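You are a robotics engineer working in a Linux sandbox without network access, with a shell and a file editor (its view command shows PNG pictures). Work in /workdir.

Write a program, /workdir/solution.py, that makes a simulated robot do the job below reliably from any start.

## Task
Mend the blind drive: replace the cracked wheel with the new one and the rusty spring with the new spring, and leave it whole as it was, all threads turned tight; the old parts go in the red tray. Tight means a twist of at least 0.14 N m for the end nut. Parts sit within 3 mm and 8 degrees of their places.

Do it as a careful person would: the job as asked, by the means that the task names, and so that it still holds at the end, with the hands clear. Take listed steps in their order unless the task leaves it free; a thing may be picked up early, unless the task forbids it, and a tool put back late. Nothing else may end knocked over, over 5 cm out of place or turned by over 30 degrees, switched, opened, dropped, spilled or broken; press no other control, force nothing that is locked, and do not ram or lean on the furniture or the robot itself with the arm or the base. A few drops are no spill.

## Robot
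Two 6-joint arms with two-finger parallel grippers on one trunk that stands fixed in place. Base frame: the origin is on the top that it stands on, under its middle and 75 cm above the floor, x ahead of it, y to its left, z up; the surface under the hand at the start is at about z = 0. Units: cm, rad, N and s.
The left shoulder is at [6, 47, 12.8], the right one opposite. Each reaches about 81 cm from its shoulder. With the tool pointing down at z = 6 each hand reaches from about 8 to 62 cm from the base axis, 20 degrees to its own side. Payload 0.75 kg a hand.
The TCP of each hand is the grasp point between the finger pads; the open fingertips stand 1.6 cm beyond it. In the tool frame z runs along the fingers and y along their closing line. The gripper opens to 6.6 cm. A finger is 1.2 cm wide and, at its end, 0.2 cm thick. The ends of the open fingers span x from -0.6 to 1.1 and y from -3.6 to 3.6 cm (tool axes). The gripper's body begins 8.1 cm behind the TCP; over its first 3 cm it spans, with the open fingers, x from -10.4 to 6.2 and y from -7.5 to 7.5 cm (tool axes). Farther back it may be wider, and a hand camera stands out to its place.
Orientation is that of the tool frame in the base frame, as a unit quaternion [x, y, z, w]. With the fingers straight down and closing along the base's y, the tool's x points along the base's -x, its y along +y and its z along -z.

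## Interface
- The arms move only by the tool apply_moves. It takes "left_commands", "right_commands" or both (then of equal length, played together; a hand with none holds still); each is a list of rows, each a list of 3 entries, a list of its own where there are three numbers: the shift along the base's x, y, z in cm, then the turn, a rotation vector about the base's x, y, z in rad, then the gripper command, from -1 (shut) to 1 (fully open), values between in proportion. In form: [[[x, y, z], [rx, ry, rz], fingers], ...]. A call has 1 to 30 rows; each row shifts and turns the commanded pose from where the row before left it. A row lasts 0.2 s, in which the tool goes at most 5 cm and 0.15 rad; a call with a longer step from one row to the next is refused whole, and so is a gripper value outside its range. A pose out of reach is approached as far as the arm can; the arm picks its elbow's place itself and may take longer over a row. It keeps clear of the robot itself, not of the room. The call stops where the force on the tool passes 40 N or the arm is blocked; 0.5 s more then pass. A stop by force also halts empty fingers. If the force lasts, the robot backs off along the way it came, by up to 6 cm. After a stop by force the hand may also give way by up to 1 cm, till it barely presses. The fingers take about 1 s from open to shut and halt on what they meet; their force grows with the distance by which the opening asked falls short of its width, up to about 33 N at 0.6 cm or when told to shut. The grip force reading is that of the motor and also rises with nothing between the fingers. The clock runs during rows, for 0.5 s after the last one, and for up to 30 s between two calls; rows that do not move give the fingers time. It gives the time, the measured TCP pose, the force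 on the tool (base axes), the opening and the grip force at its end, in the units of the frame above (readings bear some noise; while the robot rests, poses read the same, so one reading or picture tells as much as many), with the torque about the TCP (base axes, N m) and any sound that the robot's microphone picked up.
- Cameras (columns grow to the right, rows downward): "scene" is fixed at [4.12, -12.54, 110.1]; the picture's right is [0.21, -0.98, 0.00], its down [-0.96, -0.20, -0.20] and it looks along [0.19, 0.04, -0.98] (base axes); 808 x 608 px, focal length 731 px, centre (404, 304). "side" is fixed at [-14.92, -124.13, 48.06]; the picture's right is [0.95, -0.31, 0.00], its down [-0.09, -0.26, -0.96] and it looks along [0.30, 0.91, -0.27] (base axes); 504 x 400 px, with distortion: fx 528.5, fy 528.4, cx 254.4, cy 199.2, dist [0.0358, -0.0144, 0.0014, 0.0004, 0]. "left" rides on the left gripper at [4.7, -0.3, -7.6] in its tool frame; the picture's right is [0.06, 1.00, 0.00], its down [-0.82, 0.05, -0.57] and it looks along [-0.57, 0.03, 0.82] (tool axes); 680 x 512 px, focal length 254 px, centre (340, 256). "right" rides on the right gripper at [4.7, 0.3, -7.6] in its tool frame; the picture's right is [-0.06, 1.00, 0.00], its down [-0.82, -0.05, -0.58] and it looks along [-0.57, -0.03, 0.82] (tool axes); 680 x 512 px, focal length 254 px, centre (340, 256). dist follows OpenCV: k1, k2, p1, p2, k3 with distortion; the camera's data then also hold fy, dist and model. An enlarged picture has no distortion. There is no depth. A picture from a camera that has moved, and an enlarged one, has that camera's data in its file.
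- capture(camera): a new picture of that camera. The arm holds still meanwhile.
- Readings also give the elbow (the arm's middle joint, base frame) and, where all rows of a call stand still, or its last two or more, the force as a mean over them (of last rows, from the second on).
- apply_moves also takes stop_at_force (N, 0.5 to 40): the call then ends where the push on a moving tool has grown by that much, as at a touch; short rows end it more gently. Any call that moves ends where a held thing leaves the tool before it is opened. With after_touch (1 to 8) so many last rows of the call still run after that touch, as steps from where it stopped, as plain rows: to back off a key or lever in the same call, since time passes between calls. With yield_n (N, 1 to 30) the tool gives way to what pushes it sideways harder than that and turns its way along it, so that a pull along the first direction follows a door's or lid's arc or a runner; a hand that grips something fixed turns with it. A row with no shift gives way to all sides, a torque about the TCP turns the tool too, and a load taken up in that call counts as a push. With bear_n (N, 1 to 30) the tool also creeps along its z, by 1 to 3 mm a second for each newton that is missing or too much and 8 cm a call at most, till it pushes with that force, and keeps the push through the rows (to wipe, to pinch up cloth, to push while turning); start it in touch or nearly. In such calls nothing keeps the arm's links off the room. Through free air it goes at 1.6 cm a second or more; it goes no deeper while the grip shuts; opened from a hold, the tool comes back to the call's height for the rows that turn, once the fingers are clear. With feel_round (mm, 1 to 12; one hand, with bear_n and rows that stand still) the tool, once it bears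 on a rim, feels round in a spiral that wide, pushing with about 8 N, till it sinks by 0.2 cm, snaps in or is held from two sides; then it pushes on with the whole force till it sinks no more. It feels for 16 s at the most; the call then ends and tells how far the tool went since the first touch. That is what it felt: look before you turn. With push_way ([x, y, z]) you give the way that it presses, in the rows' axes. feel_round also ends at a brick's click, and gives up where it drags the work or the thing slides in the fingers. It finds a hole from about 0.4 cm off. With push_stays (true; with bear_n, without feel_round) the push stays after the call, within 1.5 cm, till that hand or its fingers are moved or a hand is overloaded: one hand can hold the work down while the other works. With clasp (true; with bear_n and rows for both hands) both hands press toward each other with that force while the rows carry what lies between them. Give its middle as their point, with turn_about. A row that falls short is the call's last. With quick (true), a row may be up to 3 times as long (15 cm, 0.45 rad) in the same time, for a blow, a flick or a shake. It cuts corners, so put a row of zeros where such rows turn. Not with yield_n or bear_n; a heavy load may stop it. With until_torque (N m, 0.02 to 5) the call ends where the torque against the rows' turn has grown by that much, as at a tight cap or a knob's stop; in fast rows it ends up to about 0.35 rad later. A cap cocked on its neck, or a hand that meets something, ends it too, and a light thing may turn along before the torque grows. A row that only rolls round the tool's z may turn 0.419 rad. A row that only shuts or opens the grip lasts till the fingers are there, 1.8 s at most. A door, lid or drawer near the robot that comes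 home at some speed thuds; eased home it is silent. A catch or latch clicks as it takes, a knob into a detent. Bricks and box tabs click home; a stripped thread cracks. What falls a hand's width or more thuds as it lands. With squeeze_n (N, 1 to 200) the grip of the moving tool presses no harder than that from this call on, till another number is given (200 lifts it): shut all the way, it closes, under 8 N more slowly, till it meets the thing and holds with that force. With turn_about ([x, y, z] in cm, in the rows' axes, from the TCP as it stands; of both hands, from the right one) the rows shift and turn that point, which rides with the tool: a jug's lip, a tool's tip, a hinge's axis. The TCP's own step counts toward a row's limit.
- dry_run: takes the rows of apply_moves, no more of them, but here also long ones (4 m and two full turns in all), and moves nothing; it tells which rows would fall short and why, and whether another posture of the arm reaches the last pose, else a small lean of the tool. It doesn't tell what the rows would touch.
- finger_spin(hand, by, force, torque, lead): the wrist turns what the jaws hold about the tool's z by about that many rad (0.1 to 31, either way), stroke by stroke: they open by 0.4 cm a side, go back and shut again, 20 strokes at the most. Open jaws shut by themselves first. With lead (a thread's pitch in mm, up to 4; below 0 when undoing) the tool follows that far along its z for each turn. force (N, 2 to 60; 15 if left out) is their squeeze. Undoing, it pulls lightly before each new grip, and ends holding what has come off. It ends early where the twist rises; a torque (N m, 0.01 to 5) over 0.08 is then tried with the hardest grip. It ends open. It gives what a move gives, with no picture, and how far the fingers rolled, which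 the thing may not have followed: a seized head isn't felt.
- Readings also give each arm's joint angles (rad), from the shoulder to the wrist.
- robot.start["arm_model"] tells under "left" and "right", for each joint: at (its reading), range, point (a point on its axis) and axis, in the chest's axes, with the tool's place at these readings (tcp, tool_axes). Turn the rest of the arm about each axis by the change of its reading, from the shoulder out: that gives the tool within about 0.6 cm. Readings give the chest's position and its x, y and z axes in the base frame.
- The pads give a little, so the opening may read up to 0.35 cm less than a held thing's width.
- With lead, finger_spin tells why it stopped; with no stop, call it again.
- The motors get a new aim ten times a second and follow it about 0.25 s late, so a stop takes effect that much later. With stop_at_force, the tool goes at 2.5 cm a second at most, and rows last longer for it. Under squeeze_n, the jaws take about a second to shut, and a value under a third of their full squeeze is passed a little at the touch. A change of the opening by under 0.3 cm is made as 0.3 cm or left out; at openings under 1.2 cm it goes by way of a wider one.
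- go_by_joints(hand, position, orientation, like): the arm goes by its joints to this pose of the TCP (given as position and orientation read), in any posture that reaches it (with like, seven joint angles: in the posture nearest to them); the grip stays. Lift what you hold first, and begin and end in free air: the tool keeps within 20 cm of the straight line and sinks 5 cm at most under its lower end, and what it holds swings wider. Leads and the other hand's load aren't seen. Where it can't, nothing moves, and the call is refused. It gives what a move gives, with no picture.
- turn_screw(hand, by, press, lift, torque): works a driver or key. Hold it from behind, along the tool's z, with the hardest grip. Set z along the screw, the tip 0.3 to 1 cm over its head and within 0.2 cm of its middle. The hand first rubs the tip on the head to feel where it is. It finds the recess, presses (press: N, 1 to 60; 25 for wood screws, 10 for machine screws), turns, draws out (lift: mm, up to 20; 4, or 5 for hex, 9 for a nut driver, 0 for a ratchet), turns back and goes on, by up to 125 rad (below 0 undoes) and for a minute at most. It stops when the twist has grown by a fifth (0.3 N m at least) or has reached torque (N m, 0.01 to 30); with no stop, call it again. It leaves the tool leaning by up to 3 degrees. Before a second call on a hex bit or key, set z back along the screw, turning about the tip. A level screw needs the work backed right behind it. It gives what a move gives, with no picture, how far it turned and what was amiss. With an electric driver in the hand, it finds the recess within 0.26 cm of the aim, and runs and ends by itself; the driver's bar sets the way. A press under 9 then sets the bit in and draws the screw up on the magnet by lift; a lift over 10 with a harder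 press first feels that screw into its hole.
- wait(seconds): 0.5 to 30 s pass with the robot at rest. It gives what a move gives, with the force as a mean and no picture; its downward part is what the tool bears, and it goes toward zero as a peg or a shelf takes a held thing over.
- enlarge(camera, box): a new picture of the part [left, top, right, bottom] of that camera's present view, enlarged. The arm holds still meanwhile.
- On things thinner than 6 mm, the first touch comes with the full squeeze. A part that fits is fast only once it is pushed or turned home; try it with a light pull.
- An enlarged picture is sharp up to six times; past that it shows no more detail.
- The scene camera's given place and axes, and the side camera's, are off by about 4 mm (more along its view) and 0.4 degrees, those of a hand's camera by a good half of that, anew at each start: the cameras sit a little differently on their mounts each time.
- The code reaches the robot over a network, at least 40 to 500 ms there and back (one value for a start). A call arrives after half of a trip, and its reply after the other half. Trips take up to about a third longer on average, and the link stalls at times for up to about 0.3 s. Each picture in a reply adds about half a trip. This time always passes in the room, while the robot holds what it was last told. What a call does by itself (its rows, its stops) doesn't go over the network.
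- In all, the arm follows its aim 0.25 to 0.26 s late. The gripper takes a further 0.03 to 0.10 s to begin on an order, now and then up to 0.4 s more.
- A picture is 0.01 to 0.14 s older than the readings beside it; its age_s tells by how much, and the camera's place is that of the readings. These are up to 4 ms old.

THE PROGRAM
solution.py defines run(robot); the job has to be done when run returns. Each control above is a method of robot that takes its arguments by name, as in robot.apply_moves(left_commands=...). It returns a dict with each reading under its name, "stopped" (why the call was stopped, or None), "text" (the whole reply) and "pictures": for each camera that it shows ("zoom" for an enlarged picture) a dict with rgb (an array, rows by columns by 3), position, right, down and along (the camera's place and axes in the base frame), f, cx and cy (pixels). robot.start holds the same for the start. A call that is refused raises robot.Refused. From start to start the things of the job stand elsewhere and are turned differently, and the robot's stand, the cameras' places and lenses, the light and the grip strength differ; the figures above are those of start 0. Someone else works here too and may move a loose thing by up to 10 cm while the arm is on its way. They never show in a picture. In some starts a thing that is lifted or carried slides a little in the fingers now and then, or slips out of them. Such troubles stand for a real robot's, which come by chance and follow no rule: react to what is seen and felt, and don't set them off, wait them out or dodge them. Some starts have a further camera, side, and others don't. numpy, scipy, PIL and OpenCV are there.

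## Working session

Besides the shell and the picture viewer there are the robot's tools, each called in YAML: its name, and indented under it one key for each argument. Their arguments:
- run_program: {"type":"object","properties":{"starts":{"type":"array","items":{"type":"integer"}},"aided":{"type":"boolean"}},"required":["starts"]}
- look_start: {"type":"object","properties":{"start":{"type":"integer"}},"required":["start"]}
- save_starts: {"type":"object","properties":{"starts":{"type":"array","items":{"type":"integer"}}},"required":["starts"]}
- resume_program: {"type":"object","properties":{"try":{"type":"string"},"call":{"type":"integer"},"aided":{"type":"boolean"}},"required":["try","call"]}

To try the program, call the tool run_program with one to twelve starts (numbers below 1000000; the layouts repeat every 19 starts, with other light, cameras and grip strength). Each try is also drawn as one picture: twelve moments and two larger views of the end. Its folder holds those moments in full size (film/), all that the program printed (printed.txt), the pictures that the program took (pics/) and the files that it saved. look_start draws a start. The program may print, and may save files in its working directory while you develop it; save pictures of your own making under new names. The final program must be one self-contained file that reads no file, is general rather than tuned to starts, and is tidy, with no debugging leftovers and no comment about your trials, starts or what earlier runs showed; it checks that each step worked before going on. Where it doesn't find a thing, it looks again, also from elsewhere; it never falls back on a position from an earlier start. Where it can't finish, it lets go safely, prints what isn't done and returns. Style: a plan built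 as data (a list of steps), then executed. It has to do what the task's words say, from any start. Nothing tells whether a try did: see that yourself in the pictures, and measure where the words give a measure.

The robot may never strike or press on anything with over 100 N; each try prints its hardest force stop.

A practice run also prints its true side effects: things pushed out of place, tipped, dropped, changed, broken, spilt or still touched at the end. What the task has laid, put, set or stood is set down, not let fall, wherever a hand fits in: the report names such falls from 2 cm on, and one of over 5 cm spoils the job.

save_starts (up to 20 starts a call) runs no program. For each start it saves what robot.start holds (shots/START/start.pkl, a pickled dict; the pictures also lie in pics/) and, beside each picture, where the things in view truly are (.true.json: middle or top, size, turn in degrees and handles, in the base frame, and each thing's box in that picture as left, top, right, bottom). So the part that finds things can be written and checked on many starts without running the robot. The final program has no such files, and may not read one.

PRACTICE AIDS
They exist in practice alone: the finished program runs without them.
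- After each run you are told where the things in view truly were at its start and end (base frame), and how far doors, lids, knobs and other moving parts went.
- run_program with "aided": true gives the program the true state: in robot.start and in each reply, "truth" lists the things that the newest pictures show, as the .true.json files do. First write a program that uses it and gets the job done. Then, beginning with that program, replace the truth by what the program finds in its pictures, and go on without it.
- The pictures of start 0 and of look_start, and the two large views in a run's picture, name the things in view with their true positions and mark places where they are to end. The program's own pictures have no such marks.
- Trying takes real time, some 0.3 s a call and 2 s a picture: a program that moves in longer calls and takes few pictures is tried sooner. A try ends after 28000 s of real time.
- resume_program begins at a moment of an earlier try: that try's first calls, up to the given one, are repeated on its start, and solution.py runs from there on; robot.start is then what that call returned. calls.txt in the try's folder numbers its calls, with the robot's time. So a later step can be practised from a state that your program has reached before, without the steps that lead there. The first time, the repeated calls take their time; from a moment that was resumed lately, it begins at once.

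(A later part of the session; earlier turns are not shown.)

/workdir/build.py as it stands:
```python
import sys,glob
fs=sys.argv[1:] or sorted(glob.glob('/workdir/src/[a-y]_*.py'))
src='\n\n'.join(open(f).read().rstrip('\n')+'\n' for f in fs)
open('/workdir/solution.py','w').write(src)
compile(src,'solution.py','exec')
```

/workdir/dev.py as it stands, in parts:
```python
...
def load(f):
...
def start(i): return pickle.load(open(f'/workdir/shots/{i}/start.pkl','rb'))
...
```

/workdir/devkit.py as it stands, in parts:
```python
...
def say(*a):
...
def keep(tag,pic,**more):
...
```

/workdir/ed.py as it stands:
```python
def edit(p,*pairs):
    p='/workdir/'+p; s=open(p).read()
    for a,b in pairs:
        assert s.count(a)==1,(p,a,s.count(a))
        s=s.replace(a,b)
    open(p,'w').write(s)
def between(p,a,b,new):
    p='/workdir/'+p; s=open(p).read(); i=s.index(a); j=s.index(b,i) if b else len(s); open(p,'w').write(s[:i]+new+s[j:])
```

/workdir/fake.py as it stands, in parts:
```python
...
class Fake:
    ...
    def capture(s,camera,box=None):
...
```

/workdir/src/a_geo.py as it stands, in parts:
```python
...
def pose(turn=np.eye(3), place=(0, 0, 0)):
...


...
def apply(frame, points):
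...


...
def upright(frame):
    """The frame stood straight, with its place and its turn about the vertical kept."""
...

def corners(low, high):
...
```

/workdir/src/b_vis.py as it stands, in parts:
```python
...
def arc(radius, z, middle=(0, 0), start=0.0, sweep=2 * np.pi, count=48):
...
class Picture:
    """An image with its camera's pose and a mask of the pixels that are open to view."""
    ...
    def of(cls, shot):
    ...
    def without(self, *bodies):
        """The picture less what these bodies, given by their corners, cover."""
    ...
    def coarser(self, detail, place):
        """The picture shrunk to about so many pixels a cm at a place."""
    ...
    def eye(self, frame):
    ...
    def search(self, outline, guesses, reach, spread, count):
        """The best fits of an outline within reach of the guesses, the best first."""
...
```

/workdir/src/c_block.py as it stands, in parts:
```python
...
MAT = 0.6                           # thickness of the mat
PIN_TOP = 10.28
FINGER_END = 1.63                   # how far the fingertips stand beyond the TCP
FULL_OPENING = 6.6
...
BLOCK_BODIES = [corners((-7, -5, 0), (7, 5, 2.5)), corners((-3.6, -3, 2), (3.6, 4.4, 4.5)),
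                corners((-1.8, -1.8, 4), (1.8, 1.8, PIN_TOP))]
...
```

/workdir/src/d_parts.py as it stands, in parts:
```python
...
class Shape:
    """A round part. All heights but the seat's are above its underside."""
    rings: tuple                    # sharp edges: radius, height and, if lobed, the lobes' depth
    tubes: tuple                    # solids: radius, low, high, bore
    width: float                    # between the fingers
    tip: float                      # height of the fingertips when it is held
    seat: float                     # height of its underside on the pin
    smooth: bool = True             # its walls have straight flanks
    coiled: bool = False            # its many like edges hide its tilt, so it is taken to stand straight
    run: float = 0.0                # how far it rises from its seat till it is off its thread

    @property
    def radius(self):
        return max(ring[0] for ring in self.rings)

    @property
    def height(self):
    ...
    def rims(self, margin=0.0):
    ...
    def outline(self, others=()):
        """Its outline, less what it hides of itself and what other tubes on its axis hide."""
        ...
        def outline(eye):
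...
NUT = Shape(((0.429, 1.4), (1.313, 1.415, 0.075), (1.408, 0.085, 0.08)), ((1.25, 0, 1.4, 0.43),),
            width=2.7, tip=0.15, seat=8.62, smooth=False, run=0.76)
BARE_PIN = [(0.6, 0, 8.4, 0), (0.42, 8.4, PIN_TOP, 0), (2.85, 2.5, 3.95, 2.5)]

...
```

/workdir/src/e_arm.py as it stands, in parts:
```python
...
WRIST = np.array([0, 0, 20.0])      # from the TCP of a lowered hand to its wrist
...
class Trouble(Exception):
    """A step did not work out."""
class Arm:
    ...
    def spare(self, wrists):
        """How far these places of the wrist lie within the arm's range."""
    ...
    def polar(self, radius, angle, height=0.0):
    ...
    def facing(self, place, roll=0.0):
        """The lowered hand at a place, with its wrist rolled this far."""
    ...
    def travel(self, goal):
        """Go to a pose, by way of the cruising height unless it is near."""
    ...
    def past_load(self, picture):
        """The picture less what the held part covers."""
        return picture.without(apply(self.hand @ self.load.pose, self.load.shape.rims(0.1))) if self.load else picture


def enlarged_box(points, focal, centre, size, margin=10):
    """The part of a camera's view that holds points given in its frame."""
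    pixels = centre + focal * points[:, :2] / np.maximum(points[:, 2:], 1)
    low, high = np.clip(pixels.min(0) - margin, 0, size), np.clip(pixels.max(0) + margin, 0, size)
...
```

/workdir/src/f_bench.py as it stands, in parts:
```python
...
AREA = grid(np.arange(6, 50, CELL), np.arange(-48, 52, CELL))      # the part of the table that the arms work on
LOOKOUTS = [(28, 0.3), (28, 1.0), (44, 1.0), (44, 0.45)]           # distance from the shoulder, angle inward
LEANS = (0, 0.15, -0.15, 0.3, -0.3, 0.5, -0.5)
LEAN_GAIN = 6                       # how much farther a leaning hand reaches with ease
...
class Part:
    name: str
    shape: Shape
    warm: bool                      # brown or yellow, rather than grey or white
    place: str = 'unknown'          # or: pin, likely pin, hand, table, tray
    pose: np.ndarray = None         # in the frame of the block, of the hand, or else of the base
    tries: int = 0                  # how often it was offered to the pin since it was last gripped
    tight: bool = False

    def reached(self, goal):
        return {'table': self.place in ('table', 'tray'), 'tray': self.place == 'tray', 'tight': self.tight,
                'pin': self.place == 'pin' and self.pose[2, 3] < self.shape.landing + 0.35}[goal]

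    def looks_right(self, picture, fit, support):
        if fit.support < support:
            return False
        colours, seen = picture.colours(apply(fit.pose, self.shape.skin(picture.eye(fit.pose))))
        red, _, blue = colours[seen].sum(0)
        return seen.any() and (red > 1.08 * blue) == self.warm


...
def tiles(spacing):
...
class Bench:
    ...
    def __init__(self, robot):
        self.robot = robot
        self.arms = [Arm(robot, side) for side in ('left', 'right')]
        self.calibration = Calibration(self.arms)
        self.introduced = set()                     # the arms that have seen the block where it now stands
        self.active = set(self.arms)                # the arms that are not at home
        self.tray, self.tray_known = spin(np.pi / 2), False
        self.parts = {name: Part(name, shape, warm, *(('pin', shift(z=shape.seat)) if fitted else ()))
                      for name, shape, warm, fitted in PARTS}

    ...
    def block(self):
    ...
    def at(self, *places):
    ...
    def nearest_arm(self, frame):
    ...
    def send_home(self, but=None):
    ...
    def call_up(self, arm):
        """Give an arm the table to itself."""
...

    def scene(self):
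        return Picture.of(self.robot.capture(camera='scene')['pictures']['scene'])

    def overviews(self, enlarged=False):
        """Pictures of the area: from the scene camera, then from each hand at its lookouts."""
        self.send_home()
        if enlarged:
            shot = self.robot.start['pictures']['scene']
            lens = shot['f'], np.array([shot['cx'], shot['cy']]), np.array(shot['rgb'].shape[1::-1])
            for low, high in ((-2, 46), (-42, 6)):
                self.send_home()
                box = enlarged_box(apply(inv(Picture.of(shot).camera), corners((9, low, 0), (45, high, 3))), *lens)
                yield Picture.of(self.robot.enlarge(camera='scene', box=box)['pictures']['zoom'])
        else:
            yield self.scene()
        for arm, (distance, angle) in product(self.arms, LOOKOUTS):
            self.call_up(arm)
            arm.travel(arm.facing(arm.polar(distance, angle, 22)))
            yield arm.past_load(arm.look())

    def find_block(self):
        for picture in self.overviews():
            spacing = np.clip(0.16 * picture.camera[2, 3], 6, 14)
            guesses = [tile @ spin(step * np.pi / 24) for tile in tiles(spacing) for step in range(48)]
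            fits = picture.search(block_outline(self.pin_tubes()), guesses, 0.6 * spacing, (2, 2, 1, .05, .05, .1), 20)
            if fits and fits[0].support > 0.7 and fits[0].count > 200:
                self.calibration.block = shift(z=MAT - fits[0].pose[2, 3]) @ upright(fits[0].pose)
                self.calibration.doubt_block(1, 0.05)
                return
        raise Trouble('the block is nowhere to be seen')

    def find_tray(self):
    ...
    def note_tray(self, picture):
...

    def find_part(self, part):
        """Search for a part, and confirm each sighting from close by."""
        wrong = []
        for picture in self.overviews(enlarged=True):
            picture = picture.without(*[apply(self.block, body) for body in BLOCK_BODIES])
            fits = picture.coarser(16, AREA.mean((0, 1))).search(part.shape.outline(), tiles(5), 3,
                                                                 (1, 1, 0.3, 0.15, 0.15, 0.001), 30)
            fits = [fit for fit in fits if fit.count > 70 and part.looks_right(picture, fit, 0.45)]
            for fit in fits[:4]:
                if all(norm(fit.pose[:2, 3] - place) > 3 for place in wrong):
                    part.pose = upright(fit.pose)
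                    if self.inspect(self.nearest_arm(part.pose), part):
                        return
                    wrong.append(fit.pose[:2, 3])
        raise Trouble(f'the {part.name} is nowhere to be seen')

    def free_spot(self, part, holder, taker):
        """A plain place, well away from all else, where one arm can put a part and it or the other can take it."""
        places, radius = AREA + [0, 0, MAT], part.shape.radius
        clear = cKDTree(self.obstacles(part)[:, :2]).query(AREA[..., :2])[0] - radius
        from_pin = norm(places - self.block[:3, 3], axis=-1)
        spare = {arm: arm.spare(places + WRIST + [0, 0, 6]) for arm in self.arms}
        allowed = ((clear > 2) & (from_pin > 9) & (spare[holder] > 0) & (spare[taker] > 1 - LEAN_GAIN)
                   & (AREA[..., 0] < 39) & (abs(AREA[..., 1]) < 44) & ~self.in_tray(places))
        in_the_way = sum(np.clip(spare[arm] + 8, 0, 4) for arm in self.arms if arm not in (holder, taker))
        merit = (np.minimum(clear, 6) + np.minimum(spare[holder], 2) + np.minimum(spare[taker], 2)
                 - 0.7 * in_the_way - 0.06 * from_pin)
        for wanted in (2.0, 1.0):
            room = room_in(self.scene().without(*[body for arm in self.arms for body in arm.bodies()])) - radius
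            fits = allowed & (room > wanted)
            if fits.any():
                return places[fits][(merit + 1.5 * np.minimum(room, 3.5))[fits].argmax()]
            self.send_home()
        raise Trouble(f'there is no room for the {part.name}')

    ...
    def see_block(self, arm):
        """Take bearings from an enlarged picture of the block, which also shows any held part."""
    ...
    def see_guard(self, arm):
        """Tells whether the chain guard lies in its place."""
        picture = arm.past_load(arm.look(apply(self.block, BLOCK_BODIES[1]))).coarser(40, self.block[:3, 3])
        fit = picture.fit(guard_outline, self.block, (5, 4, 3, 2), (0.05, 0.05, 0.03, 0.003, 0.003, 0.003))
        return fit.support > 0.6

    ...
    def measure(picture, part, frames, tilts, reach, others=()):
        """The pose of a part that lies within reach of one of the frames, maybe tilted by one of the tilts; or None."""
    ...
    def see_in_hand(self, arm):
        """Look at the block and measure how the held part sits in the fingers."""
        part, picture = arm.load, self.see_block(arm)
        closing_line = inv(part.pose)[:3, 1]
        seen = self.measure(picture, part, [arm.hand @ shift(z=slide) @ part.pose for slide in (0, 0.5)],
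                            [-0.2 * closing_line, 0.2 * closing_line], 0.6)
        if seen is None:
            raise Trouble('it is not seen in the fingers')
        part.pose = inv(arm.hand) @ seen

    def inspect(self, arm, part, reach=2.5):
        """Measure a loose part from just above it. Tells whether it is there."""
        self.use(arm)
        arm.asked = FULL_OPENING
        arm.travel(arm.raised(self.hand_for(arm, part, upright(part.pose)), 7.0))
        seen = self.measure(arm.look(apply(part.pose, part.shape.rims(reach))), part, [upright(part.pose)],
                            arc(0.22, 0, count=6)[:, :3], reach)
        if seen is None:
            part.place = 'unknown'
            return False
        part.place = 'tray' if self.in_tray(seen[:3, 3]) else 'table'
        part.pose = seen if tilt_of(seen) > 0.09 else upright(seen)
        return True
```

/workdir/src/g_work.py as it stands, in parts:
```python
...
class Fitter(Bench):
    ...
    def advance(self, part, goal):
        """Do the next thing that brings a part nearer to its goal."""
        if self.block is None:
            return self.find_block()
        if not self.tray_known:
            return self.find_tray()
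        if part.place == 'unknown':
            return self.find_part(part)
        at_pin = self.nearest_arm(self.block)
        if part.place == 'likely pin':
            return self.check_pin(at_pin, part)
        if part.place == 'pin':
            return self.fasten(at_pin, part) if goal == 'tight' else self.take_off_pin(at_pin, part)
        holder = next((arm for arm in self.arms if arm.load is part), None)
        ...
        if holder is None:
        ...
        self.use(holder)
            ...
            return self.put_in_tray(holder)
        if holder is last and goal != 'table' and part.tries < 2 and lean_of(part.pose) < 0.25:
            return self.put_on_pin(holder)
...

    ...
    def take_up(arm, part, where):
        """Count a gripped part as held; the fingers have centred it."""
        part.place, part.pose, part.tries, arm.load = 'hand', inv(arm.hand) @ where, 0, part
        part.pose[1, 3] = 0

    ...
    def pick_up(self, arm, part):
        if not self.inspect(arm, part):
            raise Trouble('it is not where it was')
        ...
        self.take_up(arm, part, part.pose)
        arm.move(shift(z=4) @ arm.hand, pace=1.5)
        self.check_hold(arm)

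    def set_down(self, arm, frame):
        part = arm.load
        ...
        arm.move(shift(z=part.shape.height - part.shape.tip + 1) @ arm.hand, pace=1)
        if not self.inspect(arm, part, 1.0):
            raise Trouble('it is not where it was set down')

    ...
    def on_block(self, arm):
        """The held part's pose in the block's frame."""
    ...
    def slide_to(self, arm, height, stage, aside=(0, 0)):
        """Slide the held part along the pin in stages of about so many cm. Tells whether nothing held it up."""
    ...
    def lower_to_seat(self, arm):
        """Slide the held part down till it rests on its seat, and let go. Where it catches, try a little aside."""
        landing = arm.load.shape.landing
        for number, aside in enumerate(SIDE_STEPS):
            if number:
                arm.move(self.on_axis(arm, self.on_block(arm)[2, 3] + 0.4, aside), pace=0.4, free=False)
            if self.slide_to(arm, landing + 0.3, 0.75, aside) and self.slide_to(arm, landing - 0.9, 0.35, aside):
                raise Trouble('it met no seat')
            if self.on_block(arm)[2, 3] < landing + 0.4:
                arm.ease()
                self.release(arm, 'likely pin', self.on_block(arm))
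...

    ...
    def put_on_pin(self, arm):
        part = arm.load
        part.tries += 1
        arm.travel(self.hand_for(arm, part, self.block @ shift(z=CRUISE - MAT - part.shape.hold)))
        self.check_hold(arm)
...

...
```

```bash
cd /workdir && cat fake.py
```

```text
# offline stand-in: fake.py start [event ...]; events: move:NAME:call:dx:dy  slip:NAME:z  slide:NAME
import sys,os,shutil,types,time; sys.path.insert(0,'/workdir')
from lib import *
rng=np.random.default_rng(int(os.environ.get('SEED',0)))
def ring(r,z,d=0,n=40):
    t=np.arange(n)*2*np.pi/n; R=r+d*np.cos(10*t); return np.c_[R*np.cos(t),R*np.sin(t),z+0*t]
def rect(x0,x1,y0,y1,z): return np.array([(x0,y0,z),(x1,y0,z),(x1,y1,z),(x0,y1,z)],float)
def loft(lo,hi,ilo=None,ihi=None):
    F=[[hi]+([ihi] if ihi is not None else []),[lo]+([ilo] if ilo is not None else [])]
    for a,b in((lo,hi),(ilo,ihi)):
        if a is not None: F+=[[np.array([a[k-1],a[k],b[k],b[k-1]])] for k in range(len(a))]
    return F
def tube(r,l,h,b=0): return loft(ring(r,l),ring(r,h),*((ring(b,l),ring(b,h)) if b else ()))
def box(x0,x1,y0,y1,l,h): return loft(rect(x0,x1,y0,y1,l),rect(x0,x1,y0,y1,h))
MESH={WHEEL:tube(2.397,.05,1,.633)+tube(1.347,1,2.6,.633),SPRING:tube(.88,.26,1.6,.68),ADAPTER:loft(ring(1.809,0),ring(1.768,3.5),ring(1.45,0),ring(.647,3.5)),
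 COLLAR:tube(1.298,.03,.85,.626),NUT:loft(ring(1.408,.085,.08,80),ring(1.313,1.415,.075,80),ring(.429,.085),ring(.429,1.4))}
COL={'cracked wheel':(150,145,105),'new wheel':(170,185,200),'rusty spring':(80,50,40),'new spring':(130,150,160),'tube adapter':(105,120,128),'brass collar':(130,120,55),'end nut':(50,58,62)}
BLOCK=[(box(-6.94,6.94,-4.94,4.94,0.06,2.13),(40,52,72)),(box(-3.587,3.587,-3.594,4.125,2.45,2.46)+box(-3.587,3.587,4.125,4.389,2.2,4.458)+box(-5.776,5.776,-.795,.795,2.42,2.428),(110,125,140)),
 (tube(2.844,2.5,3.914,2.5),(170,185,195)),(tube(.6,2.5,8.4)+tube(.42,8.4,10.17)+tube(.304,10.17,10.28),(140,155,170))]
TRAY=loft(rect(-6.5,6.5,-5,5,0),rect(-6.5,6.5,-5,5,2.2),rect(-6.1,6.1,-4.6,4.6,0),rect(-6.1,6.1,-4.6,4.6,2.2))+box(-6.1,6.1,-4.6,4.6,0,.4)
def render(cam,f,c,size,things):
    W,H=size; im=np.full((H,W,3),(130,148,166),np.float32); Z=np.full((H,W),1e9,np.float32); V=inv(cam); L=V[:3,:3]@unit(np.array([.3,.2,1.]))
    for T,faces,col in things:
        M=V@T
        for face in faces:
            P=[apply(M,p) for p in face]
            if P[0][:,2].min()<1:
                if len(P)>1 or P[0][:,2].max()<1: continue
                Q=[]
                for a,b in zip(np.roll(P[0],1,0),P[0]):
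                    if (a[2]<1)!=(b[2]<1): Q.append(a+(b-a)*(1-a[2])/(b[2]-a[2]))
                    if b[2]>=1: Q.append(b)
                P=[np.array(Q)]
            px=[c+f*p[:,:2]/p[:,2:] for p in P]; lo=np.maximum(np.floor(px[0].min(0)),0).astype(int); hi=np.minimum(np.ceil(px[0].max(0))+1,size).astype(int)
            if (hi<=lo).any(): continue
            k=len(P[0]); n=unit(np.cross(P[0][k//3]-P[0][0],P[0][2*k//3]-P[0][0])); m=np.zeros((hi[1]-lo[1],hi[0]-lo[0]),np.uint8)
            cv2.fillPoly(m,[np.round((p-lo)*16).astype(np.int32) for p in px],1,8,4)
            d=(n@P[0][0])/(n[0]*(np.arange(lo[0],hi[0])-c[0])[None]/f+n[1]*(np.arange(lo[1],hi[1])-c[1])[:,None]/f+n[2]+1e-9)
            z=Z[lo[1]:hi[1],lo[0]:hi[0]]; ok=(m>0)&(d<z)&(d>0); z[ok]=d[ok]; im[lo[1]:hi[1],lo[0]:hi[0]][ok]=np.array(col)*(.5+.5*abs(n@L))
    return im
class Fake:
    class Refused(Exception): pass
    def __init__(s,i,events):
        s.start=start(i); s.n=0; s.t=0; s.pics=0; s.events=[e.split(':') for e in events]; s.A={h:Arm(s,h) for h in('left','right')}
        s.K={h:a.chain for h,a in s.A.items()}; s.q={h:a.joints for h,a in s.A.items()}; s.cmd={h:s.K[h].tool for h in s.K}; s.g={h:6.6 for h in s.K}; s.held={h:None for h in s.K}
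        s.off={h:rng.normal(size=6)*np.radians([.6,.6,.6,2.5,2.5,2]) for h in s.K}; s.twist=0
        s.T={'block':trT(i,'blind bracket block'),'tray':trT(i,'red tray')}; s.shape={n:sh for n,sh,_,_ in PARTS}
        try: s.mat=trT(i,'green work board')
        except IndexError: s.mat=shift(28.2,-.7)@spin(np.radians(-93))
        for n,sh,_,on in PARTS:
            if on: s.T[n]=s.T['block']@shift(z=sh.seat)
            else: s.T[n]=shift(*tr(i,n)['centre'][:2],0); s.T[n][2,3]=s.support(n,s.T[n])
        if tr(i,'new wheel')['tilt']>5: s.T['new wheel']=s.T['new wheel']@pose(rot([0,-.24,0]))
        s.turned=0.
    def hand(s,h): return s.K[h].place(s.q[h]+s.off[h])
    def support(s,n,T):
        b=(inv(s.T['block'])@T)[:3,3]; r=norm(b[:2])
        if r<.3: return MAT+s.shape[n].seat+(NUT.run if n=='end nut' else 0)
        if r<1.5 and b[2]>9: return MAT+PIN_TOP
        if (abs((inv(s.T['tray'])@T)[:2,3])<(6,4.5)).all(): return 1.
        return MAT*(abs((inv(s.mat)@T)[:2,3])<(35,15)).all()
    def engaged(s): return s.turned<NUT.run/PITCH*2*np.pi
    def step(s,h):
        K=s.K[h]; a=K.solve(s.cmd[h],s.q[h]); assert abs(a[5])<3.054 and a[2]>.1 and a[0]<1.34,(a,s.cmd[h]); old=s.q[h]
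        a=K.solve(s.cmd[h]@pose(rot(rng.normal(size=3)*.002)),a)-np.array([0,-18,-8,0,-2,0])*1e-3; b=np.array([6.5,11,8,2,2,6])*1e-3
        s.q[h]=np.clip(old,a-b,a+b); s.twist=0
        if s.held[h]:
            n,G=s.held[h]; T=s.hand(h)@G; want=max(s.support(n,T),T[2,3]); d=(s.q[h]-old)[5]
            on=norm((T-s.T['block'])[:2,3])<.5
            if n=='end nut' and on and (s.engaged() or d<-.02 and T[2,3]<MAT+NUT.seat+NUT.run+.1):
                if s.turned+d<-.5: d=-.5-s.turned; s.q[h][5]=old[5]+d; s.twist=.4+min((old[5]+d-a[5])*15,.3)
                s.turned=min(s.turned+d,NUT.run/PITCH*2*np.pi+.01); s.twist=s.twist or -np.sign(d)*(.07+max(-s.turned,0)*.66); want=MAT+NUT.seat+s.turned*PITCH/2/np.pi
            if abs(want-T[2,3])>1e-6: s.q[h]=K.solve(shift(z=want-T[2,3])@K.place(s.q[h]),s.q[h])
            s.T[n]=s.hand(h)@G
            if n=='end nut' and s.engaged(): s.T[n]=shift(*s.T['block'][:2,3],want)@upright(pose(s.T[n][:3,:3]))
            for e in s.events:
                if e[0]=='slip' and e[1]==n and s.T[n][2,3]>float(e[2]) and (len(e)<4 or not on):
                    s.events.remove(e); s.drop(h,1.5*(not on)); s.g[h]=0; print('** slip',n,s.T[n][:3,3]); return 'a held thing left the tool'
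                if e[0]=='slide' and e[1]==n and s.T[n][2,3]>12: s.events.remove(e); s.held[h]=(n,shift(.1,0,.3)@pose(rot([0,.15,0]))@G); print('** slide',n)
        H=s.hand(h); assert H[2,3]>1.3,H
        P=np.vstack([apply(s.T['block'],BLOCK_POINTS),apply(s.T['tray'],TRAY_POINTS),TRUNK_POINTS]); p=apply(inv(H),P)
        if norm((H-s.T['block'])[:2,3])>1 and min(norm(p-np.clip(p,*bx),axis=1).min() for bx in gripper_boxes(s.g[h]))<1e-6: print('!! touch',h,s.n,H[:3,3])
        if norm(s.hand('left')[:3,3]-s.hand('right')[:3,3])<20: print('!! hands close',s.n)
    def drop(s,h,scatter=0):
        n,G=s.held[h]; s.held[h]=None; T=upright(s.T[n]); T[:2,3]+=rng.normal(size=2)*scatter
        if not(n=='end nut' and s.engaged()):
            z=s.support(n,T)
            if T[2,3]-z>.5: print('!! fall',n,round(T[2,3]-z,1))
            T[2,3]=z
        if norm((T-s.T['block'])[:2,3])<.3: T[:2,3]=s.T['block'][:2,3]
        s.T[n]=T
    def fingers(s,h,o):
        if s.held[h]:
            if o>s.g[h]: s.drop(h); s.g[h]=o
            return
        s.g[h]=o
        for n,sh in s.shape.items():
            G=inv(s.hand(h))@s.T[n]
            if o<sh.width and abs(G[0,3])<.6 and abs(G[1,3])<.8 and abs(G[2,3]-sh.hold)<.4:
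                if abs(G[:2,3]).max()>.25: print('!! off-centre grip',n,G[:3,3])
                G[1,3]=0; s.held[h]=(n,G); s.g[h]=sh.width
    def reply(s,stopped=None):
        s.n+=1; r=dict(stopped=stopped,text='',time_s=s.t)
        for e in list(s.events):
            if e[0]=='move' and s.n>=int(e[2]):
                s.events.remove(e); M=shift(float(e[3]),float(e[4])); print('** moved',e)
                for n in s.shape:
                    if n!=e[1] and e[1] in('block','tray') and norm((s.T[n]-s.T[e[1]])[:2,3])<5 and s.T[n][2,3]<11 and not any(x and x[0]==n for x in s.held.values()): s.T[n]=M@s.T[n]
                s.T[e[1]]=M@s.T[e[1]]
        for h in s.K:
            T=s.K[h].place(s.q[h]); q=s.q[h]
            r.update({h+'_position':T[:3,3],h+'_orientation':Rotation.from_matrix(T[:3,:3]).as_quat(),h+'_joint angles':np.insert(q*s.K[h].signs,2,0),h+'_opening':s.g[h],h+'_wrist_torque':(-T[:3,2]*s.twist).tolist(),h+'_wrist_force':[0,0,0],h+'_gripper_force':0,h+'_elbow':s.elbow(h)})
        return r
    def elbow(s,h):
        K=s.K[h]; F=np.eye(4)
        for k in(0,1): R=rot(K.axes[k]*(s.q[h]-K.rest)[k]); F=F@pose(R,K.points[k]-R@K.points[k])
        return apply(F,K.points[2])
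    def apply_moves(s,left_commands=None,right_commands=None,**k):
        assert set(k)<={'squeeze_n','until_torque'}
        for h,rows in(('left',left_commands),('right',right_commands)):
            if rows is None: continue
            assert 1<=len(rows)<=30; json.dumps(rows); s.t+=.8
            for d,w,g in rows:
                assert norm(d)<=5 and (norm(w)<=.15 or norm(w)<=.419 and norm(np.cross(w,s.cmd[h][:3,2]))<.002) and -1<=g<=1,(d,w,g)
                s.cmd[h]=pose(rot(w)@s.cmd[h][:3,:3],s.cmd[h][:3,3]+d); s.fingers(h,3.3*(g+1)); stop=s.step(h); s.t+=.2
                if s.twist>k.get('until_torque',9)+.07: stop='torque'
                if stop: s.cmd[h]=s.K[h].place(s.q[h]); return s.reply(stop)
        return s.reply()
    def go_by_joints(s,hand,position,orientation): s.cmd[hand]=pose(Rotation.from_quat(orientation).as_matrix(),position); s.step(hand); return s.reply()
    def wait(s,**k): return s.reply()
    def capture(s,camera,box=None):
        d=dict(s.start['pictures'][camera]); size=np.array(d['rgb'].shape[1::-1]); s.n+=1; s.pics+=1
        if camera in s.K:
            T=s.K[camera].place(s.q[camera])@inv(s.A[camera].told_mount); d.update(position=T[:3,3],right=T[:3,0],down=T[:3,1],along=T[:3,2]); cam=s.hand(camera)@inv(s.A[camera].mount)
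        else: cam=shift(.6,-.6)@Picture.of(d).camera
        if box:
            b=np.array(box,float); assert (b[:2]>=0).all() and (b[2:]<=size).all(); k=(size/(b[2:]-b[:2])).min(); size=np.round((b[2:]-b[:2])*k).astype(int)
            d.update(f=d['f']*k,cx=(d['cx']-b[0])*k,cy=(d['cy']-b[1])*k)
        things=[(s.mat,globals()['box'](-35,35,-15,15,0,.6),(57,83,77)),(s.T['tray'],TRAY,(115,42,40)),(np.eye(4),tube(5.5,0,5),(70,75,85))]+[(s.T['block'],m,c) for m,c in BLOCK]+[(s.T[n],MESH[sh],COL[n]) for n,sh in s.shape.items()]
        from scipy.spatial import ConvexHull
        for h,a in s.A.items():
            for B in [apply(s.hand(h),(b-b.mean(0))*.93+b.mean(0)) for b in finger_bodies(s.g[h])]+([] if h==camera else [np.vstack([p+corners((-3,)*3,(3,)*3) for p in pq]) for W in [[a.shoulder,s.elbow(h),apply(s.hand(h),(0,0,-20)),apply(s.hand(h),(0,0,-10))]] for pq in zip(W,W[1:])]):
                things.append((np.eye(4),[[B[t]] for t in ConvexHull(B).simplices],(35,38,42)))
        im=render(cam,2*d['f'],np.array([d['cx'],d['cy']])*2-.5,size*2,things); im=cv2.resize(im,None,fx=.5,fy=.5,interpolation=cv2.INTER_AREA)
        d['rgb']=np.clip(im+rng.normal(size=im.shape),0,255).astype(np.uint8)
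        return dict(pictures={camera:d,'zoom':d})
    enlarge=capture
if __name__=='__main__':
    out='/tmp/fk'+sys.argv[1]; shutil.rmtree(out,ignore_errors=True); os.makedirs(out); os.chdir(out)
    m=types.ModuleType('sol'); sys.modules['sol']=m; exec(compile(open('/workdir/solution.py').read(),'/workdir/solution.py','exec'),m.__dict__)
    f=Fake(int(sys.argv[1]),sys.argv[2:]); t0=time.time(); m.run(f)
    print('calls',f.n,'pictures',f.pics,'sim %.0f s'%f.t,'real %.0f s'%(time.time()-t0),'nut turned %.2f'%f.turned)
    print('; '.join('%s %s'%(n,(inv(f.T['tray' if n[0] in'cr' else 'block'])@f.T[n])[:3,3].round(2)) for n in f.shape))
```

```bash
cd /workdir && cp -r src old/src_014 && cat > tmp/e20.py <<'E'
import sys; sys.path.insert(0,'/workdir')
from ed import *
edit('src/c_block.py',("PIN_TOP = 10.28\n","PIN_TOP, PIN_STEP = 10.28, 8.4      # the pin is threaded and thinner between these heights\n"))
edit('src/d_parts.py',("BARE_PIN = [(0.6, 0, 8.4, 0), (0.42, 8.4, PIN_TOP, 0), (2.85, 2.5, 3.95, 2.5)]","BARE_PIN = [(0.6, 0, PIN_STEP, 0), (0.42, PIN_STEP, PIN_TOP, 0), (2.85, 2.5, 3.95, 2.5)]"),
 ("# its many like edges hide its tilt, so it is taken to stand straight","# its many like edges hide its tilt, and its place in the fingers"))
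edit('src/f_bench.py',
 ("    tries: int = 0                  # how often it was offered to the pin since it was last gripped\n","    offered: bool = False           # it was offered to the pin since it was last gripped\n"),
 ("        self.parts = {name:","        self.misses = []                            # parts, each with a place where a hand did not find it\n        self.parts = {name:"),
 ("            part.place = 'unknown'\n            return False\n        part.place = 'tray'","            part.place = 'unknown'\n            self.misses.append((part, part.pose[:3, 3]))\n            return False\n        part.place = 'tray'"),
 ("    def inspect(self, arm, part, reach=2.5):","    def inspect(self, arm, part):"),
 ("""        seen = self.measure(arm.look(apply(part.pose, part.shape.rims(reach))), part, [upright(part.pose)],
                            arc(0.22, 0, count=6)[:, :3], reach)
""","""        picture = arm.look(apply(part.pose, part.shape.rims(2.5)))
        seen = self.measure(picture, part, [upright(part.pose)], SLOPES, 2.5)
"""),
 ("LEANS = (","SLOPES = arc(0.22, 0, count=6)[:, :3]                               # tilts of a part that rests on the mat's edge\nLEANS = ("),
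 ("""        part, picture = arm.load, self.see_block(arm)
        closing_line""","""        part, picture = arm.load, self.see_block(arm)
        if part.shape.coiled:
            return
        closing_line"""),
 ("        for picture in self.overviews():\n            spacing","        for look, _ in self.viewpoints():\n            picture = look()\n            spacing"),
 ("        for picture in self.overviews():\n            if self.note_tray(picture):","        for look, _ in self.viewpoints():\n            if self.note_tray(look()):"),
)
between('src/f_bench.py',"    def scene(self):","    def find_block(self):",'''    def scene(self, points=None):
        """A picture from the scene camera, enlarged to just show the points if any are given."""
        if points is None:
            return Picture.of(self.robot.capture(camera='scene')['pictures']['scene'])
        whole = Picture.of(self.robot.start['pictures']['scene'])
        box = enlarged_box(apply(inv(whole.camera), points), whole.focal, whole.centre, whole.size)
        return Picture.of(self.robot.enlarge(camera='scene', box=box)['pictures']['zoom'])

    def viewpoints(self):
        """The scene camera, then each hand's at its lookouts; with each, the regions that it shows well."""
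        self.send_home()
        yield self.scene, [corners((9, low, 0), (45, high, 3)) for low, high in ((-2, 46), (-42, 6))]
        for arm, (distance, angle) in product(self.arms, LOOKOUTS):
            self.call_up(arm)
            arm.travel(arm.facing(arm.polar(distance, angle, 22)))
            yield arm.look_past_load, [arm.polar(distance, angle) + corners((-12, -12, 0), (12, 12, 3))]

''')
between('src/f_bench.py',"    def find_part(self, part):","    def free_spot(",'''    def sightings(self, picture, part):
        """Poses at which a picture may show a part: within reach, and where no other thing is known to be."""
        known = [apply(other.pose, other.shape.rims(0.2)) for other in self.at('table', 'tray')]
        picture = picture.without(*known, *[apply(self.block, body) for body in BLOCK_BODIES])
        fits = picture.coarser(16, AREA.mean((0, 1))).search(part.shape.outline(), tiles(5), 3,
                                                             (1, 1, 0.3, 0.15, 0.15, 0.001), 30)
        poses = []
        for fit in fits:
            place = fit.pose[:3, 3]
            if (fit.count > 70 and part.looks_right(picture, fit, 0.45)
                    and self.nearest_arm(fit.pose).spare(place + WRIST + [0, 0, 6]) > -LEAN_GAIN
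                    and sum(missed is part and norm(at - place) < 2 for missed, at in self.misses) < 2
                    and all(norm(other[:3, 3] - place) > 2 for other in poses)):
                poses.append(upright(fit.pose))
        return poses[:4]

    def find_part(self, part):
        """Search for a part. A sighting counts only if an enlarged picture bears it out."""
        for look, regions in self.viewpoints():
            for frame in (frame for region in regions for frame in self.sightings(look(region), part)):
                if self.measure(look(apply(frame, part.shape.rims(1))), part, [frame], SLOPES, 0.8) is not None:
                    part.place, part.pose = 'table', frame
                    return
        raise Trouble(f'the {part.name} is nowhere to be seen')

''')
edit('src/f_bench.py',("picture = arm.past_load(arm.look(apply(self.block, BLOCK_BODIES[1]))).coarser(40, self.block[:3, 3])","picture = arm.look_past_load(apply(self.block, BLOCK_BODIES[1])).coarser(40, self.block[:3, 3])"))
edit('src/e_arm.py',("""if self.load else picture

""","""if self.load else picture

    def look_past_load(self, points=None):
        return self.past_load(self.look(points))

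"""))
edit('src/g_work.py',
 ("part.tries < 2 and","not part.offered and"),
 ("part.place, part.pose, part.tries, arm.load = 'hand', inv(arm.hand) @ where, 0, part","part.place, part.pose, part.offered, arm.load = 'hand', inv(arm.hand) @ where, False, part"),
 ("        part.tries += 1\n","        part.offered = True\n"),
 ("self.inspect(arm, part, 1.0)","self.inspect(arm, part)"),
 ("arm.past_load(arm.look())","arm.look_past_load()"),
 ("""        \"\"\"Slide the held part down till it rests on its seat, and let go. Where it catches, try a little aside.\"\"\"
        landing = arm.load.shape.landing
""","""        \"\"\"Slide the held part down till it rests on its seat, and let go. Where it catches, try a little aside.\"\"\"
        shape = arm.load.shape
"""),
 ("""            if self.slide_to(arm, landing + 0.3, 0.75, aside) and self.slide_to(arm, landing - 0.9, 0.35, aside):
                raise Trouble('it met no seat')
            if self.on_block(arm)[2, 3] < landing + 0.4:
""","""            if self.slide_to(arm, shape.landing - 1, 0.42, aside):
                raise Trouble('it met no seat')
            height = self.on_block(arm)[2, 3]
            if height < shape.landing + (0.9 if shape.coiled else 0.4):
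"""),
 ("""pace=1.5)
        raise Trouble('it caught on the pin')""","""pace=1.5)
            if height > (PIN_TOP + PIN_STEP) / 2 and shape is not NUT:
                break
        raise Trouble('it caught on the pin')"""),
)
E
python3 tmp/e20.py && python3 build.py src/[a-y]_*.py devkit.py && (python3 fake.py 3 | tail -30 & python3 fake.py 1 'move:new spring:200:5:-4' 'slip:brass collar:8:off' | tail -12; wait)
```

```text
[132 218s] rusty spring pin -> tray
[145 238s] rusty spring hand -> tray
[157 255s] cracked wheel pin -> tray
[173 288s] cracked wheel hand -> tray
[185 305s] new wheel unknown -> pin
[188 309s] new wheel table -> pin
[199 327s] new wheel hand -> pin
[210 345s] new wheel table -> pin
[219 366s] new wheel hand -> pin
[250 407s] new wheel likely pin -> pin
[252 409s] new spring unknown -> pin
[255 414s] new spring table -> pin
[263 427s] new spring hand -> pin
[274 444s] new spring table -> pin
[283 464s] new spring hand -> pin
[308 499s] new spring likely pin -> pin
[310 500s] tube adapter table -> pin
[318 512s] tube adapter hand -> pin
[346 549s] tube adapter likely pin -> pin
[348 550s] brass collar table -> pin
[356 563s] brass collar hand -> pin
[376 590s] brass collar likely pin -> pin
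[378 591s] end nut table -> pin
[386 606s] end nut hand -> pin
[401 627s] end nut likely pin -> pin
[403 628s] end nut pin -> tight
   STOP 456 torque
The blind drive is mended.
calls 483 pictures 71 sim 780 s real 29 s nut turned -0.50
cracked wheel [2.34 0.06 0.4 ]; new wheel [-0.   0.   2.8]; rusty spring [-3.31  0.04  0.4 ]; new spring [-0.    0.    5.35]; tube adapter [-0.    0.    4.12]; brass collar [-0.    0.    7.64]; end nut [-0.    0.    8.61]
[149 231s] brass collar unknown -> table
brass collar: the brass collar is nowhere to be seen
[170 259s] brass collar unknown -> table
brass collar: the brass collar is nowhere to be seen
[191 287s] brass collar unknown -> table
** moved ['move', 'new spring', '200', '5', '-4']
brass collar: the brass collar is nowhere to be seen
[212 315s] brass collar unknown -> table
brass collar: the brass collar is nowhere to be seen
gave up on the brass collar. Not done: lay the brass collar aside; lay the tube adapter aside; put the rusty spring in the tray; put the cracked wheel in the tray; fit the new wheel; fit the new spring; put the tube adapter back; put the brass collar back; put the end nut back; turn the end nut tight.
calls 235 pictures 79 sim 348 s real 41 s nut turned 38.21
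cracked wheel [-20.48   6.96   2.8 ]; new wheel [-32.01  -6.04   0.  ]; rusty spring [-20.48   6.96   5.35]; new spring [-6.36  2.11  0.  ]; tube adapter [0.   0.   4.12]; brass collar [-2.89  1.27  0.  ]; end nut [-12.25 -10.24   0.  ]
```

```bash
cd /workdir && cat > ex7.py <<'E'
def run(robot):
    F=Fitter(robot); F.find_block(); F.find_tray()
    for k,(look,regions) in enumerate(F.viewpoints()):
        if k in(5,7,8): continue
        for region in regions:
            picture=look(region); keep('region',picture,pose=np.eye(4),edges=np.zeros((0,6)),support=0)
            for name in('new wheel','new spring'):
                part=F.parts[name]
                for frame in F.sightings(picture,part):
                    seen=F.measure(look(apply(frame,part.shape.rims(1))),part,[frame],SLOPES,0.8)
                    say(k,name,frame[:3,3],'->',None if seen is None else seen[:3,3],open('trace.txt').read().split('\n')[-2][20:60])
    F.send_home()
E
python3 build.py src/[a-y]_*.py devkit.py ex7.py
```

```text
(no output)
```

run_program:
  starts: [38,26,47,20]

```text
start 38: the program ran to its end; ended at 52 s after 34 calls; force stops 0; side effects: none; picture: runs/015_start38/film.png
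truly, at the start (base frame, cm): blind bracket block middle [37.3, 15.5, 5.8], turned -89.0 degrees; chain guard middle [37.3, 15.5, 3.9], turned -89.0 degrees; new wheel middle [13.9, 19.0, 1.8], turned -159.0 degrees; new spring middle [26.2, -0.7, 1.5], turned 13.0 degrees; tube adapter middle [37.3, 15.5, 6.5], turned -89.0 degrees; brass collar middle [37.3, 15.5, 8.8], turned -89.0 degrees; end nut middle [37.3, 15.5, 10.0], turned -89.0 degrees; cracked wheel middle [37.3, 15.5, 4.7], turned -89.0 degrees; red tray top [19.6, -28.3, 1.0], turned -93.0 degrees; green work board middle [28.3, -0.7, 0.3], turned -93.0 degrees; square bowl middle [48.3, 55.8, 17.1], turned -68.0 degrees; blind drive leaflet middle [57.4, -1.2, 13.3], turned -89.0 degrees; red tray middle [19.6, -28.3, 1.7], turned -93.0 degrees; wire rack middle [52.0, 63.8, 8.6], turned -80.0 degrees; square bowl middle [45.4, 68.5, 17.2], turned -86.0 degrees; square bowl middle [54.8, 69.9, 17.1], turned -71.0 degrees
truly, at the end (base frame, cm): blind bracket block middle [37.3, 15.5, 5.8], turned -89.0 degrees; chain guard middle [37.3, 15.5, 3.9], turned -89.0 degrees; new wheel middle [13.9, 19.0, 1.8], turned -159.0 degrees; new spring middle [26.2, -0.7, 1.5], turned 13.0 degrees; tube adapter middle [37.3, 15.5, 6.5], turned -89.0 degrees; brass collar middle [37.3, 15.5, 8.8], turned -89.0 degrees; end nut middle [37.3, 15.5, 10.0], turned -89.0 degrees; cracked wheel middle [37.3, 15.5, 4.7], turned -89.0 degrees; red tray top [19.6, -28.3, 1.0], turned -93.0 degrees; square bowl middle [48.3, 55.8, 17.1], turned -68.0 degrees; red tray middle [19.6, -28.3, 1.7], turned -93.0 degrees; square bowl middle [45.4, 68.5, 17.2], turned -86.0 degrees; wire rack middle [52.0, 63.8, 8.6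], turned -80.0 degrees; square bowl middle [54.0, -44.1, 2.2], turned -82.0 degrees; square bowl middle [54.8, 69.9, 17.1], turned -71.0 degrees; red towel middle [1.6, 69.0, 2.1], its own corners [[4.6, 74.1, 0.1], [6.0, 62.7, 0.1], [1.4, 65.2, 3.7], [-1.1, 79.6, 0.1]], 27% lying open
[8 9s] 0 new wheel [14.09 18.88  0.69] -> [14.17 19.15  0.01]  run 0.85 238 at [14.17 19.15  0.01] til
[9 9s] 0 new spring [26.07 -0.8   0.57] -> [26.01 -0.57  0.21] g run 0.64 110 at [26.01 -0.57  0.21] ti
[10 9s] 0 new spring [15.72 32.86  0.6 ] -> None ng run 0.26 46 at [15.83 32.72  0.65] ti
[11 9s] 0 new spring [12.22 17.79  0.62] -> None ng run 0.16 27 at [12.45 17.39  0.64] ti
[12 9s] 0 new spring [15.28 25.47  0.62] -> None ng run 0.21 37 at [15.37 25.24  0.75] ti
[14 9s] 0 new wheel [14.09 18.88  0.7 ] -> [14.18 19.16 -0.02] l run 0.83 233 at [14.18 19.16 -0.02] ti
[15 9s] 0 new spring [26.   -0.66  0.58] -> [26.07 -0.53  0.02] ng run 0.67 116 at [26.07 -0.53  0.02] t
[16 9s] 0 new spring [ 33.81 -44.96   0.64] -> None ng run 0.19 33 at [ 34.04 -44.87   0.62]
[21 25s] 2 new wheel [12.45 16.2   1.6 ] -> [12.42 16.23  1.66] l run 0.77 214 at [12.42 16.23  1.66] ti
[22 25s] 2 new spring [14.1  28.28  0.55] -> None ng run 0.22 37 at [14.23 29.22 -0.33] ti
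[23 25s] 2 new spring [13.84 23.57  0.51] -> None ng run 0.18 30 at [14.   23.54  0.71] ti

start 26: the program ran to its end; ended at 52 s after 31 calls; force stops 0; side effects: none; picture: runs/015_start26/film.png
truly, at the start (base frame, cm): blind bracket block middle [34.0, 9.8, 5.8], turned -101.0 degrees; chain guard middle [34.0, 9.8, 3.9], turned -101.0 degrees; new wheel middle [11.5, 27.9, 1.3], turned 134.0 degrees; new spring middle [33.8, 29.3, 1.5], turned -155.0 degrees; tube adapter middle [34.0, 9.8, 6.5], turned -101.0 degrees; brass collar middle [34.0, 9.8, 8.8], turned -101.0 degrees; end nut middle [34.0, 9.8, 10.0], turned -101.0 degrees; cracked wheel middle [34.0, 9.8, 4.7], turned -101.0 degrees; red tray top [24.7, -19.1, 1.0], turned -92.0 degrees; green work board middle [32.8, 8.6, 0.3], turned -92.0 degrees; red tray middle [24.7, -19.1, 1.7], turned -92.0 degrees; blind drive leaflet middle [62.7, 12.0, 13.3], turned -90.0 degrees; square bowl middle [47.0, 61.3, 17.1], turned -60.0 degrees
truly, at the end (base frame, cm): blind bracket block middle [34.0, 9.8, 5.8], turned -101.0 degrees; chain guard middle [34.0, 9.8, 3.9], turned -101.0 degrees; new wheel middle [11.5, 27.9, 1.3], turned 134.0 degrees; new spring middle [33.8, 29.3, 1.5], turned -155.0 degrees; tube adapter middle [34.0, 9.8, 6.5], turned -101.0 degrees; brass collar middle [34.0, 9.8, 8.8], turned -101.0 degrees; end nut middle [34.0, 9.8, 10.0], turned -101.0 degrees; cracked wheel middle [34.0, 9.8, 4.7], turned -101.0 degrees; red tray top [24.7, -19.1, 1.0], turned -92.0 degrees; square bowl middle [47.0, 61.3, 17.1], turned -60.0 degrees; red tray middle [24.7, -19.1, 1.7], turned -92.0 degrees; square bowl middle [42.5, 73.6, 17.2], turned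 -78.0 degrees; wire rack middle [49.6, 69.8, 8.6], turned -72.0 degrees; square bowl middle [60.0, -33.3, 2.2], turned -117.0 degrees; square bowl middle [51.7, 76.2, 17.1], turned -63.0 degrees; green work board middle [32.8, 8.6, 0.3], turned -92.0 degrees
[8 10s] 0 new wheel [11.44 28.62  0.44] -> [11.55 28.86 -0.21]  run 0.88 245 at [11.55 28.86 -0.21] til
[9 10s] 0 new spring [33.69 30.4   0.59] -> [33.79 30.38  0.5 ] g run 0.64 112 at [33.79 30.38  0.5 ] ti
[10 10s] 0 new spring [19.69 43.02  0.58] -> None ng run 0.20 35 at [19.75 43.09  0.45] ti
[11 10s] 0 new spring [ 9.79 28.3   0.59] -> None ng run 0.13 22 at [ 9.72 28.3   0.49] ti
[12 10s] 0 new spring [19.36 37.01  0.63] -> None ng run 0.33 57 at [19.49 38.09  0.7 ] ti
[16 21s] 1 new spring [33.29 30.39  0.13] -> [33.36 30.24 -0.33] ng run 0.57 99 at [33.36 30.24 -0.33] ti
[19 25s] 2 new wheel [12.96 29.41  0.23] -> [12.9  29.4  -0.19] l run 0.79 151 at [12.9  29.4  -0.19] ti
[20 25s] 2 new spring [35.42 29.26  0.69] -> [35.3  29.24  0.88] ng run 0.60 103 at [35.3  29.24  0.88] t

start 47: the program ran to its end; ended at 46 s after 31 calls; force stops 0; side effects: none; picture: runs/015_start47/film.png
truly, at the start (base frame, cm): blind bracket block middle [37.2, 5.3, 5.8], turned -60.0 degrees; chain guard middle [37.2, 5.3, 3.9], turned -60.0 degrees; new wheel middle [17.5, 24.9, 1.8], turned 18.0 degrees; new spring middle [34.1, 25.9, 1.5], turned -161.0 degrees; tube adapter middle [37.2, 5.3, 6.5], turned -60.0 degrees; brass collar middle [37.2, 5.3, 8.8], turned -60.0 degrees; end nut middle [37.2, 5.3, 10.0], turned -60.0 degrees; cracked wheel middle [37.2, 5.3, 4.7], turned -60.0 degrees; red tray top [25.3, -21.9, 1.0], turned -91.0 degrees; red tray middle [25.3, -21.9,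 1.7], turned -91.0 degrees; green work board middle [32.8, 5.9, 0.3], turned -91.0 degrees; blind drive leaflet middle [60.5, 5.3, 13.3], turned -92.0 degrees; square bowl middle [58.9, -37.7, 2.2], turned -108.0 degrees; square bowl middle [46.7, 59.8, 17.1], turned -95.0 degrees
truly, at the end (base frame, cm): blind bracket block middle [37.2, 5.3, 5.8], turned -60.0 degrees; chain guard middle [37.2, 5.3, 3.9], turned -60.0 degrees; new wheel middle [17.5, 24.9, 1.8], turned 18.0 degrees; new spring middle [34.1, 25.9, 1.5], turned -161.0 degrees; tube adapter middle [37.2, 5.3, 6.5], turned -60.0 degrees; brass collar middle [37.2, 5.3, 8.8], turned -60.0 degrees; end nut middle [37.2, 5.3, 10.0], turned -60.0 degrees; cracked wheel middle [37.2, 5.3, 4.7], turned -60.0 degrees; red tray top [25.3, -21.9, 1.0], turned -91.0 degrees; square bowl middle [46.7, 59.8, 17.1], turned -95.0 degrees; red tray middle [25.3, -21.9, 1.7], turned -91.0 degrees; wire rack middle [53.7, 65.2, 8.6], turned -107.0 degrees; square bowl middle [50.2, 72.4, 17.2], turned -113.0 degrees; square bowl middle [58.9, -37.7, 2.2], turned -108.0 degrees; square bowl middle [59.1, 69.2, 17.1], turned -99.0 degrees; red towel middle [6.6, 74.0, 2.1], its own corners [[9.6, 79.1, 0.1], [11.0, 67.7, 0.1], [6.4, 70.2, 3.7], [3.9, 84.6, 0.1]], 27% lying open
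[8 8s] 0 new wheel [17.79 26.09  0.6 ] -> [17.82 26.19  0.18]  run 0.89 250 at [17.82 26.19  0.18] til
[9 8s] 0 new spring [33.95 27.14  0.59] -> [34.   27.14  0.48] g run 0.67 116 at [34.   27.14  0.48] ti
[10 8s] 0 new spring [19.34 40.32  0.63] -> None ng run 0.26 45 at [19.16 40.44  0.84] ti
[11 8s] 0 new spring [19.3  37.91  0.61] -> None ng run 0.26 45 at [19.19 37.92  0.77] ti
[12 8s] 0 new spring [18.99 33.07  0.59] -> None ng run 0.22 39 at [19.05 33.01  0.7 ] ti
[16 18s] 1 new spring [33.61 23.7   0.63] -> [33.61 23.67  0.48] ng run 0.66 115 at [33.61 23.67  0.48] t
[19 21s] 2 new wheel [16.14 23.63  0.98] -> [16.34 23.66  0.91] l run 0.80 218 at [16.34 23.66  0.91] ti
[20 21s] 2 new spring [32.58 24.37  0.34] -> [32.73 24.25  0.08] ng run 0.53 91 at [32.73 24.25  0.08] ti

start 20: the program ran to its end; ended at 61 s after 32 calls; force stops 0; side effects: none; picture: runs/015_start20/film.png
truly, at the start (base frame, cm): blind bracket block middle [33.2, 9.1, 5.8], turned -89.0 degrees; chain guard middle [33.2, 9.1, 3.9], turned -89.0 degrees; new wheel middle [26.6, 41.0, 1.9], turned 154.0 degrees; new spring middle [30.2, 19.5, 1.5], turned 58.0 degrees; tube adapter middle [33.2, 9.1, 6.5], turned -89.0 degrees; brass collar middle [33.2, 9.1, 8.7], turned -89.0 degrees; end nut middle [33.2, 9.1, 10.0], turned -89.0 degrees; cracked wheel middle [33.2, 9.1, 4.7], turned -89.0 degrees; red tray top [26.6, -11.5, 1.0], turned -89.0 degrees; red tray middle [26.6, -11.5, 1.7], turned -89.0 degrees; green work board middle [33.1, 16.6, 0.3], turned -89.0 degrees; square bowl middle [51.1, 66.3, 17.1], turned -76.0 degrees; blind drive leaflet middle [61.2, 5.3, 13.3], turned -90.0 degrees; wire rack middle [56.0, 73.6, 8.6], turned -88.0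 degrees
truly, at the end (base frame, cm): blind bracket block middle [33.2, 9.1, 5.8], turned -89.0 degrees; chain guard middle [33.2, 9.1, 3.9], turned -89.0 degrees; new wheel middle [26.6, 41.0, 1.9], turned 154.0 degrees; new spring middle [30.2, 19.5, 1.5], turned 58.0 degrees; tube adapter middle [33.2, 9.1, 6.5], turned -89.0 degrees; brass collar middle [33.2, 9.1, 8.7], turned -89.0 degrees; end nut middle [33.2, 9.1, 10.0], turned -89.0 degrees; cracked wheel middle [33.2, 9.1, 4.7], turned -89.0 degrees; red tray top [26.6, -11.5, 1.0], turned -89.0 degrees; square bowl middle [51.1, 66.3, 17.1], turned -76.0 degrees; green work board middle [33.1, 16.6, 0.3], turned -89.0 degrees; red tray middle [26.6, -11.5, 1.7], turned -89.0 degrees; square bowl middle [59.7, -26.7, 2.2], turned -77.0 degrees; wire rack middle [56.0, 73.6, 8.6], turned -88.0 degrees
[8 10s] 0 new wheel [25.62 40.14  0.58] -> [25.67 40.16  0.29]  run 0.86 242 at [25.67 40.16  0.29] til
[9 10s] 0 new spring [29.74 18.74  0.63] -> [29.24 18.84  0.8 ] g run 0.52 90 at [29.24 18.84  0.8 ] til
[10 10s] 0 new spring [17.77 41.74  0.68] -> None ng run 0.22 39 at [17.64 41.27  0.75] ti
[11 10s] 0 new spring [24.12 39.62  0.67] -> None ng run 0.17 29 at [25.07 40.09  0.61] ti
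[15 23s] 1 new wheel [26.81 40.8   0.8 ] -> [26.82 40.81  0.66] l run 0.76 191 at [26.82 40.81  0.66] ti
[16 23s] 1 new spring [29.76 19.04  0.61] -> [29.78 18.72 -0.1 ] ng run 0.60 104 at [29.78 18.72 -0.1 ] t
[19 29s] 2 new wheel [26.89 40.13  0.58] -> [26.93 40.19  0.41] l run 0.72 70 at [26.93 40.19  0.41] til
[20 29s] 2 new spring [30.03 18.56  0.59] -> [30.16 18.49  0.16] ng run 0.61 107 at [30.16 18.49  0.16] t
[23 34s] 3 new spring [30.38 18.97  0.39] -> None ng run 0.47 81 at [30.33 18.99  0.1 ] ti
```

```bash
cd /workdir && python3 build.py src/[a-y]_*.py devkit.py
```

```text
(no output)
```

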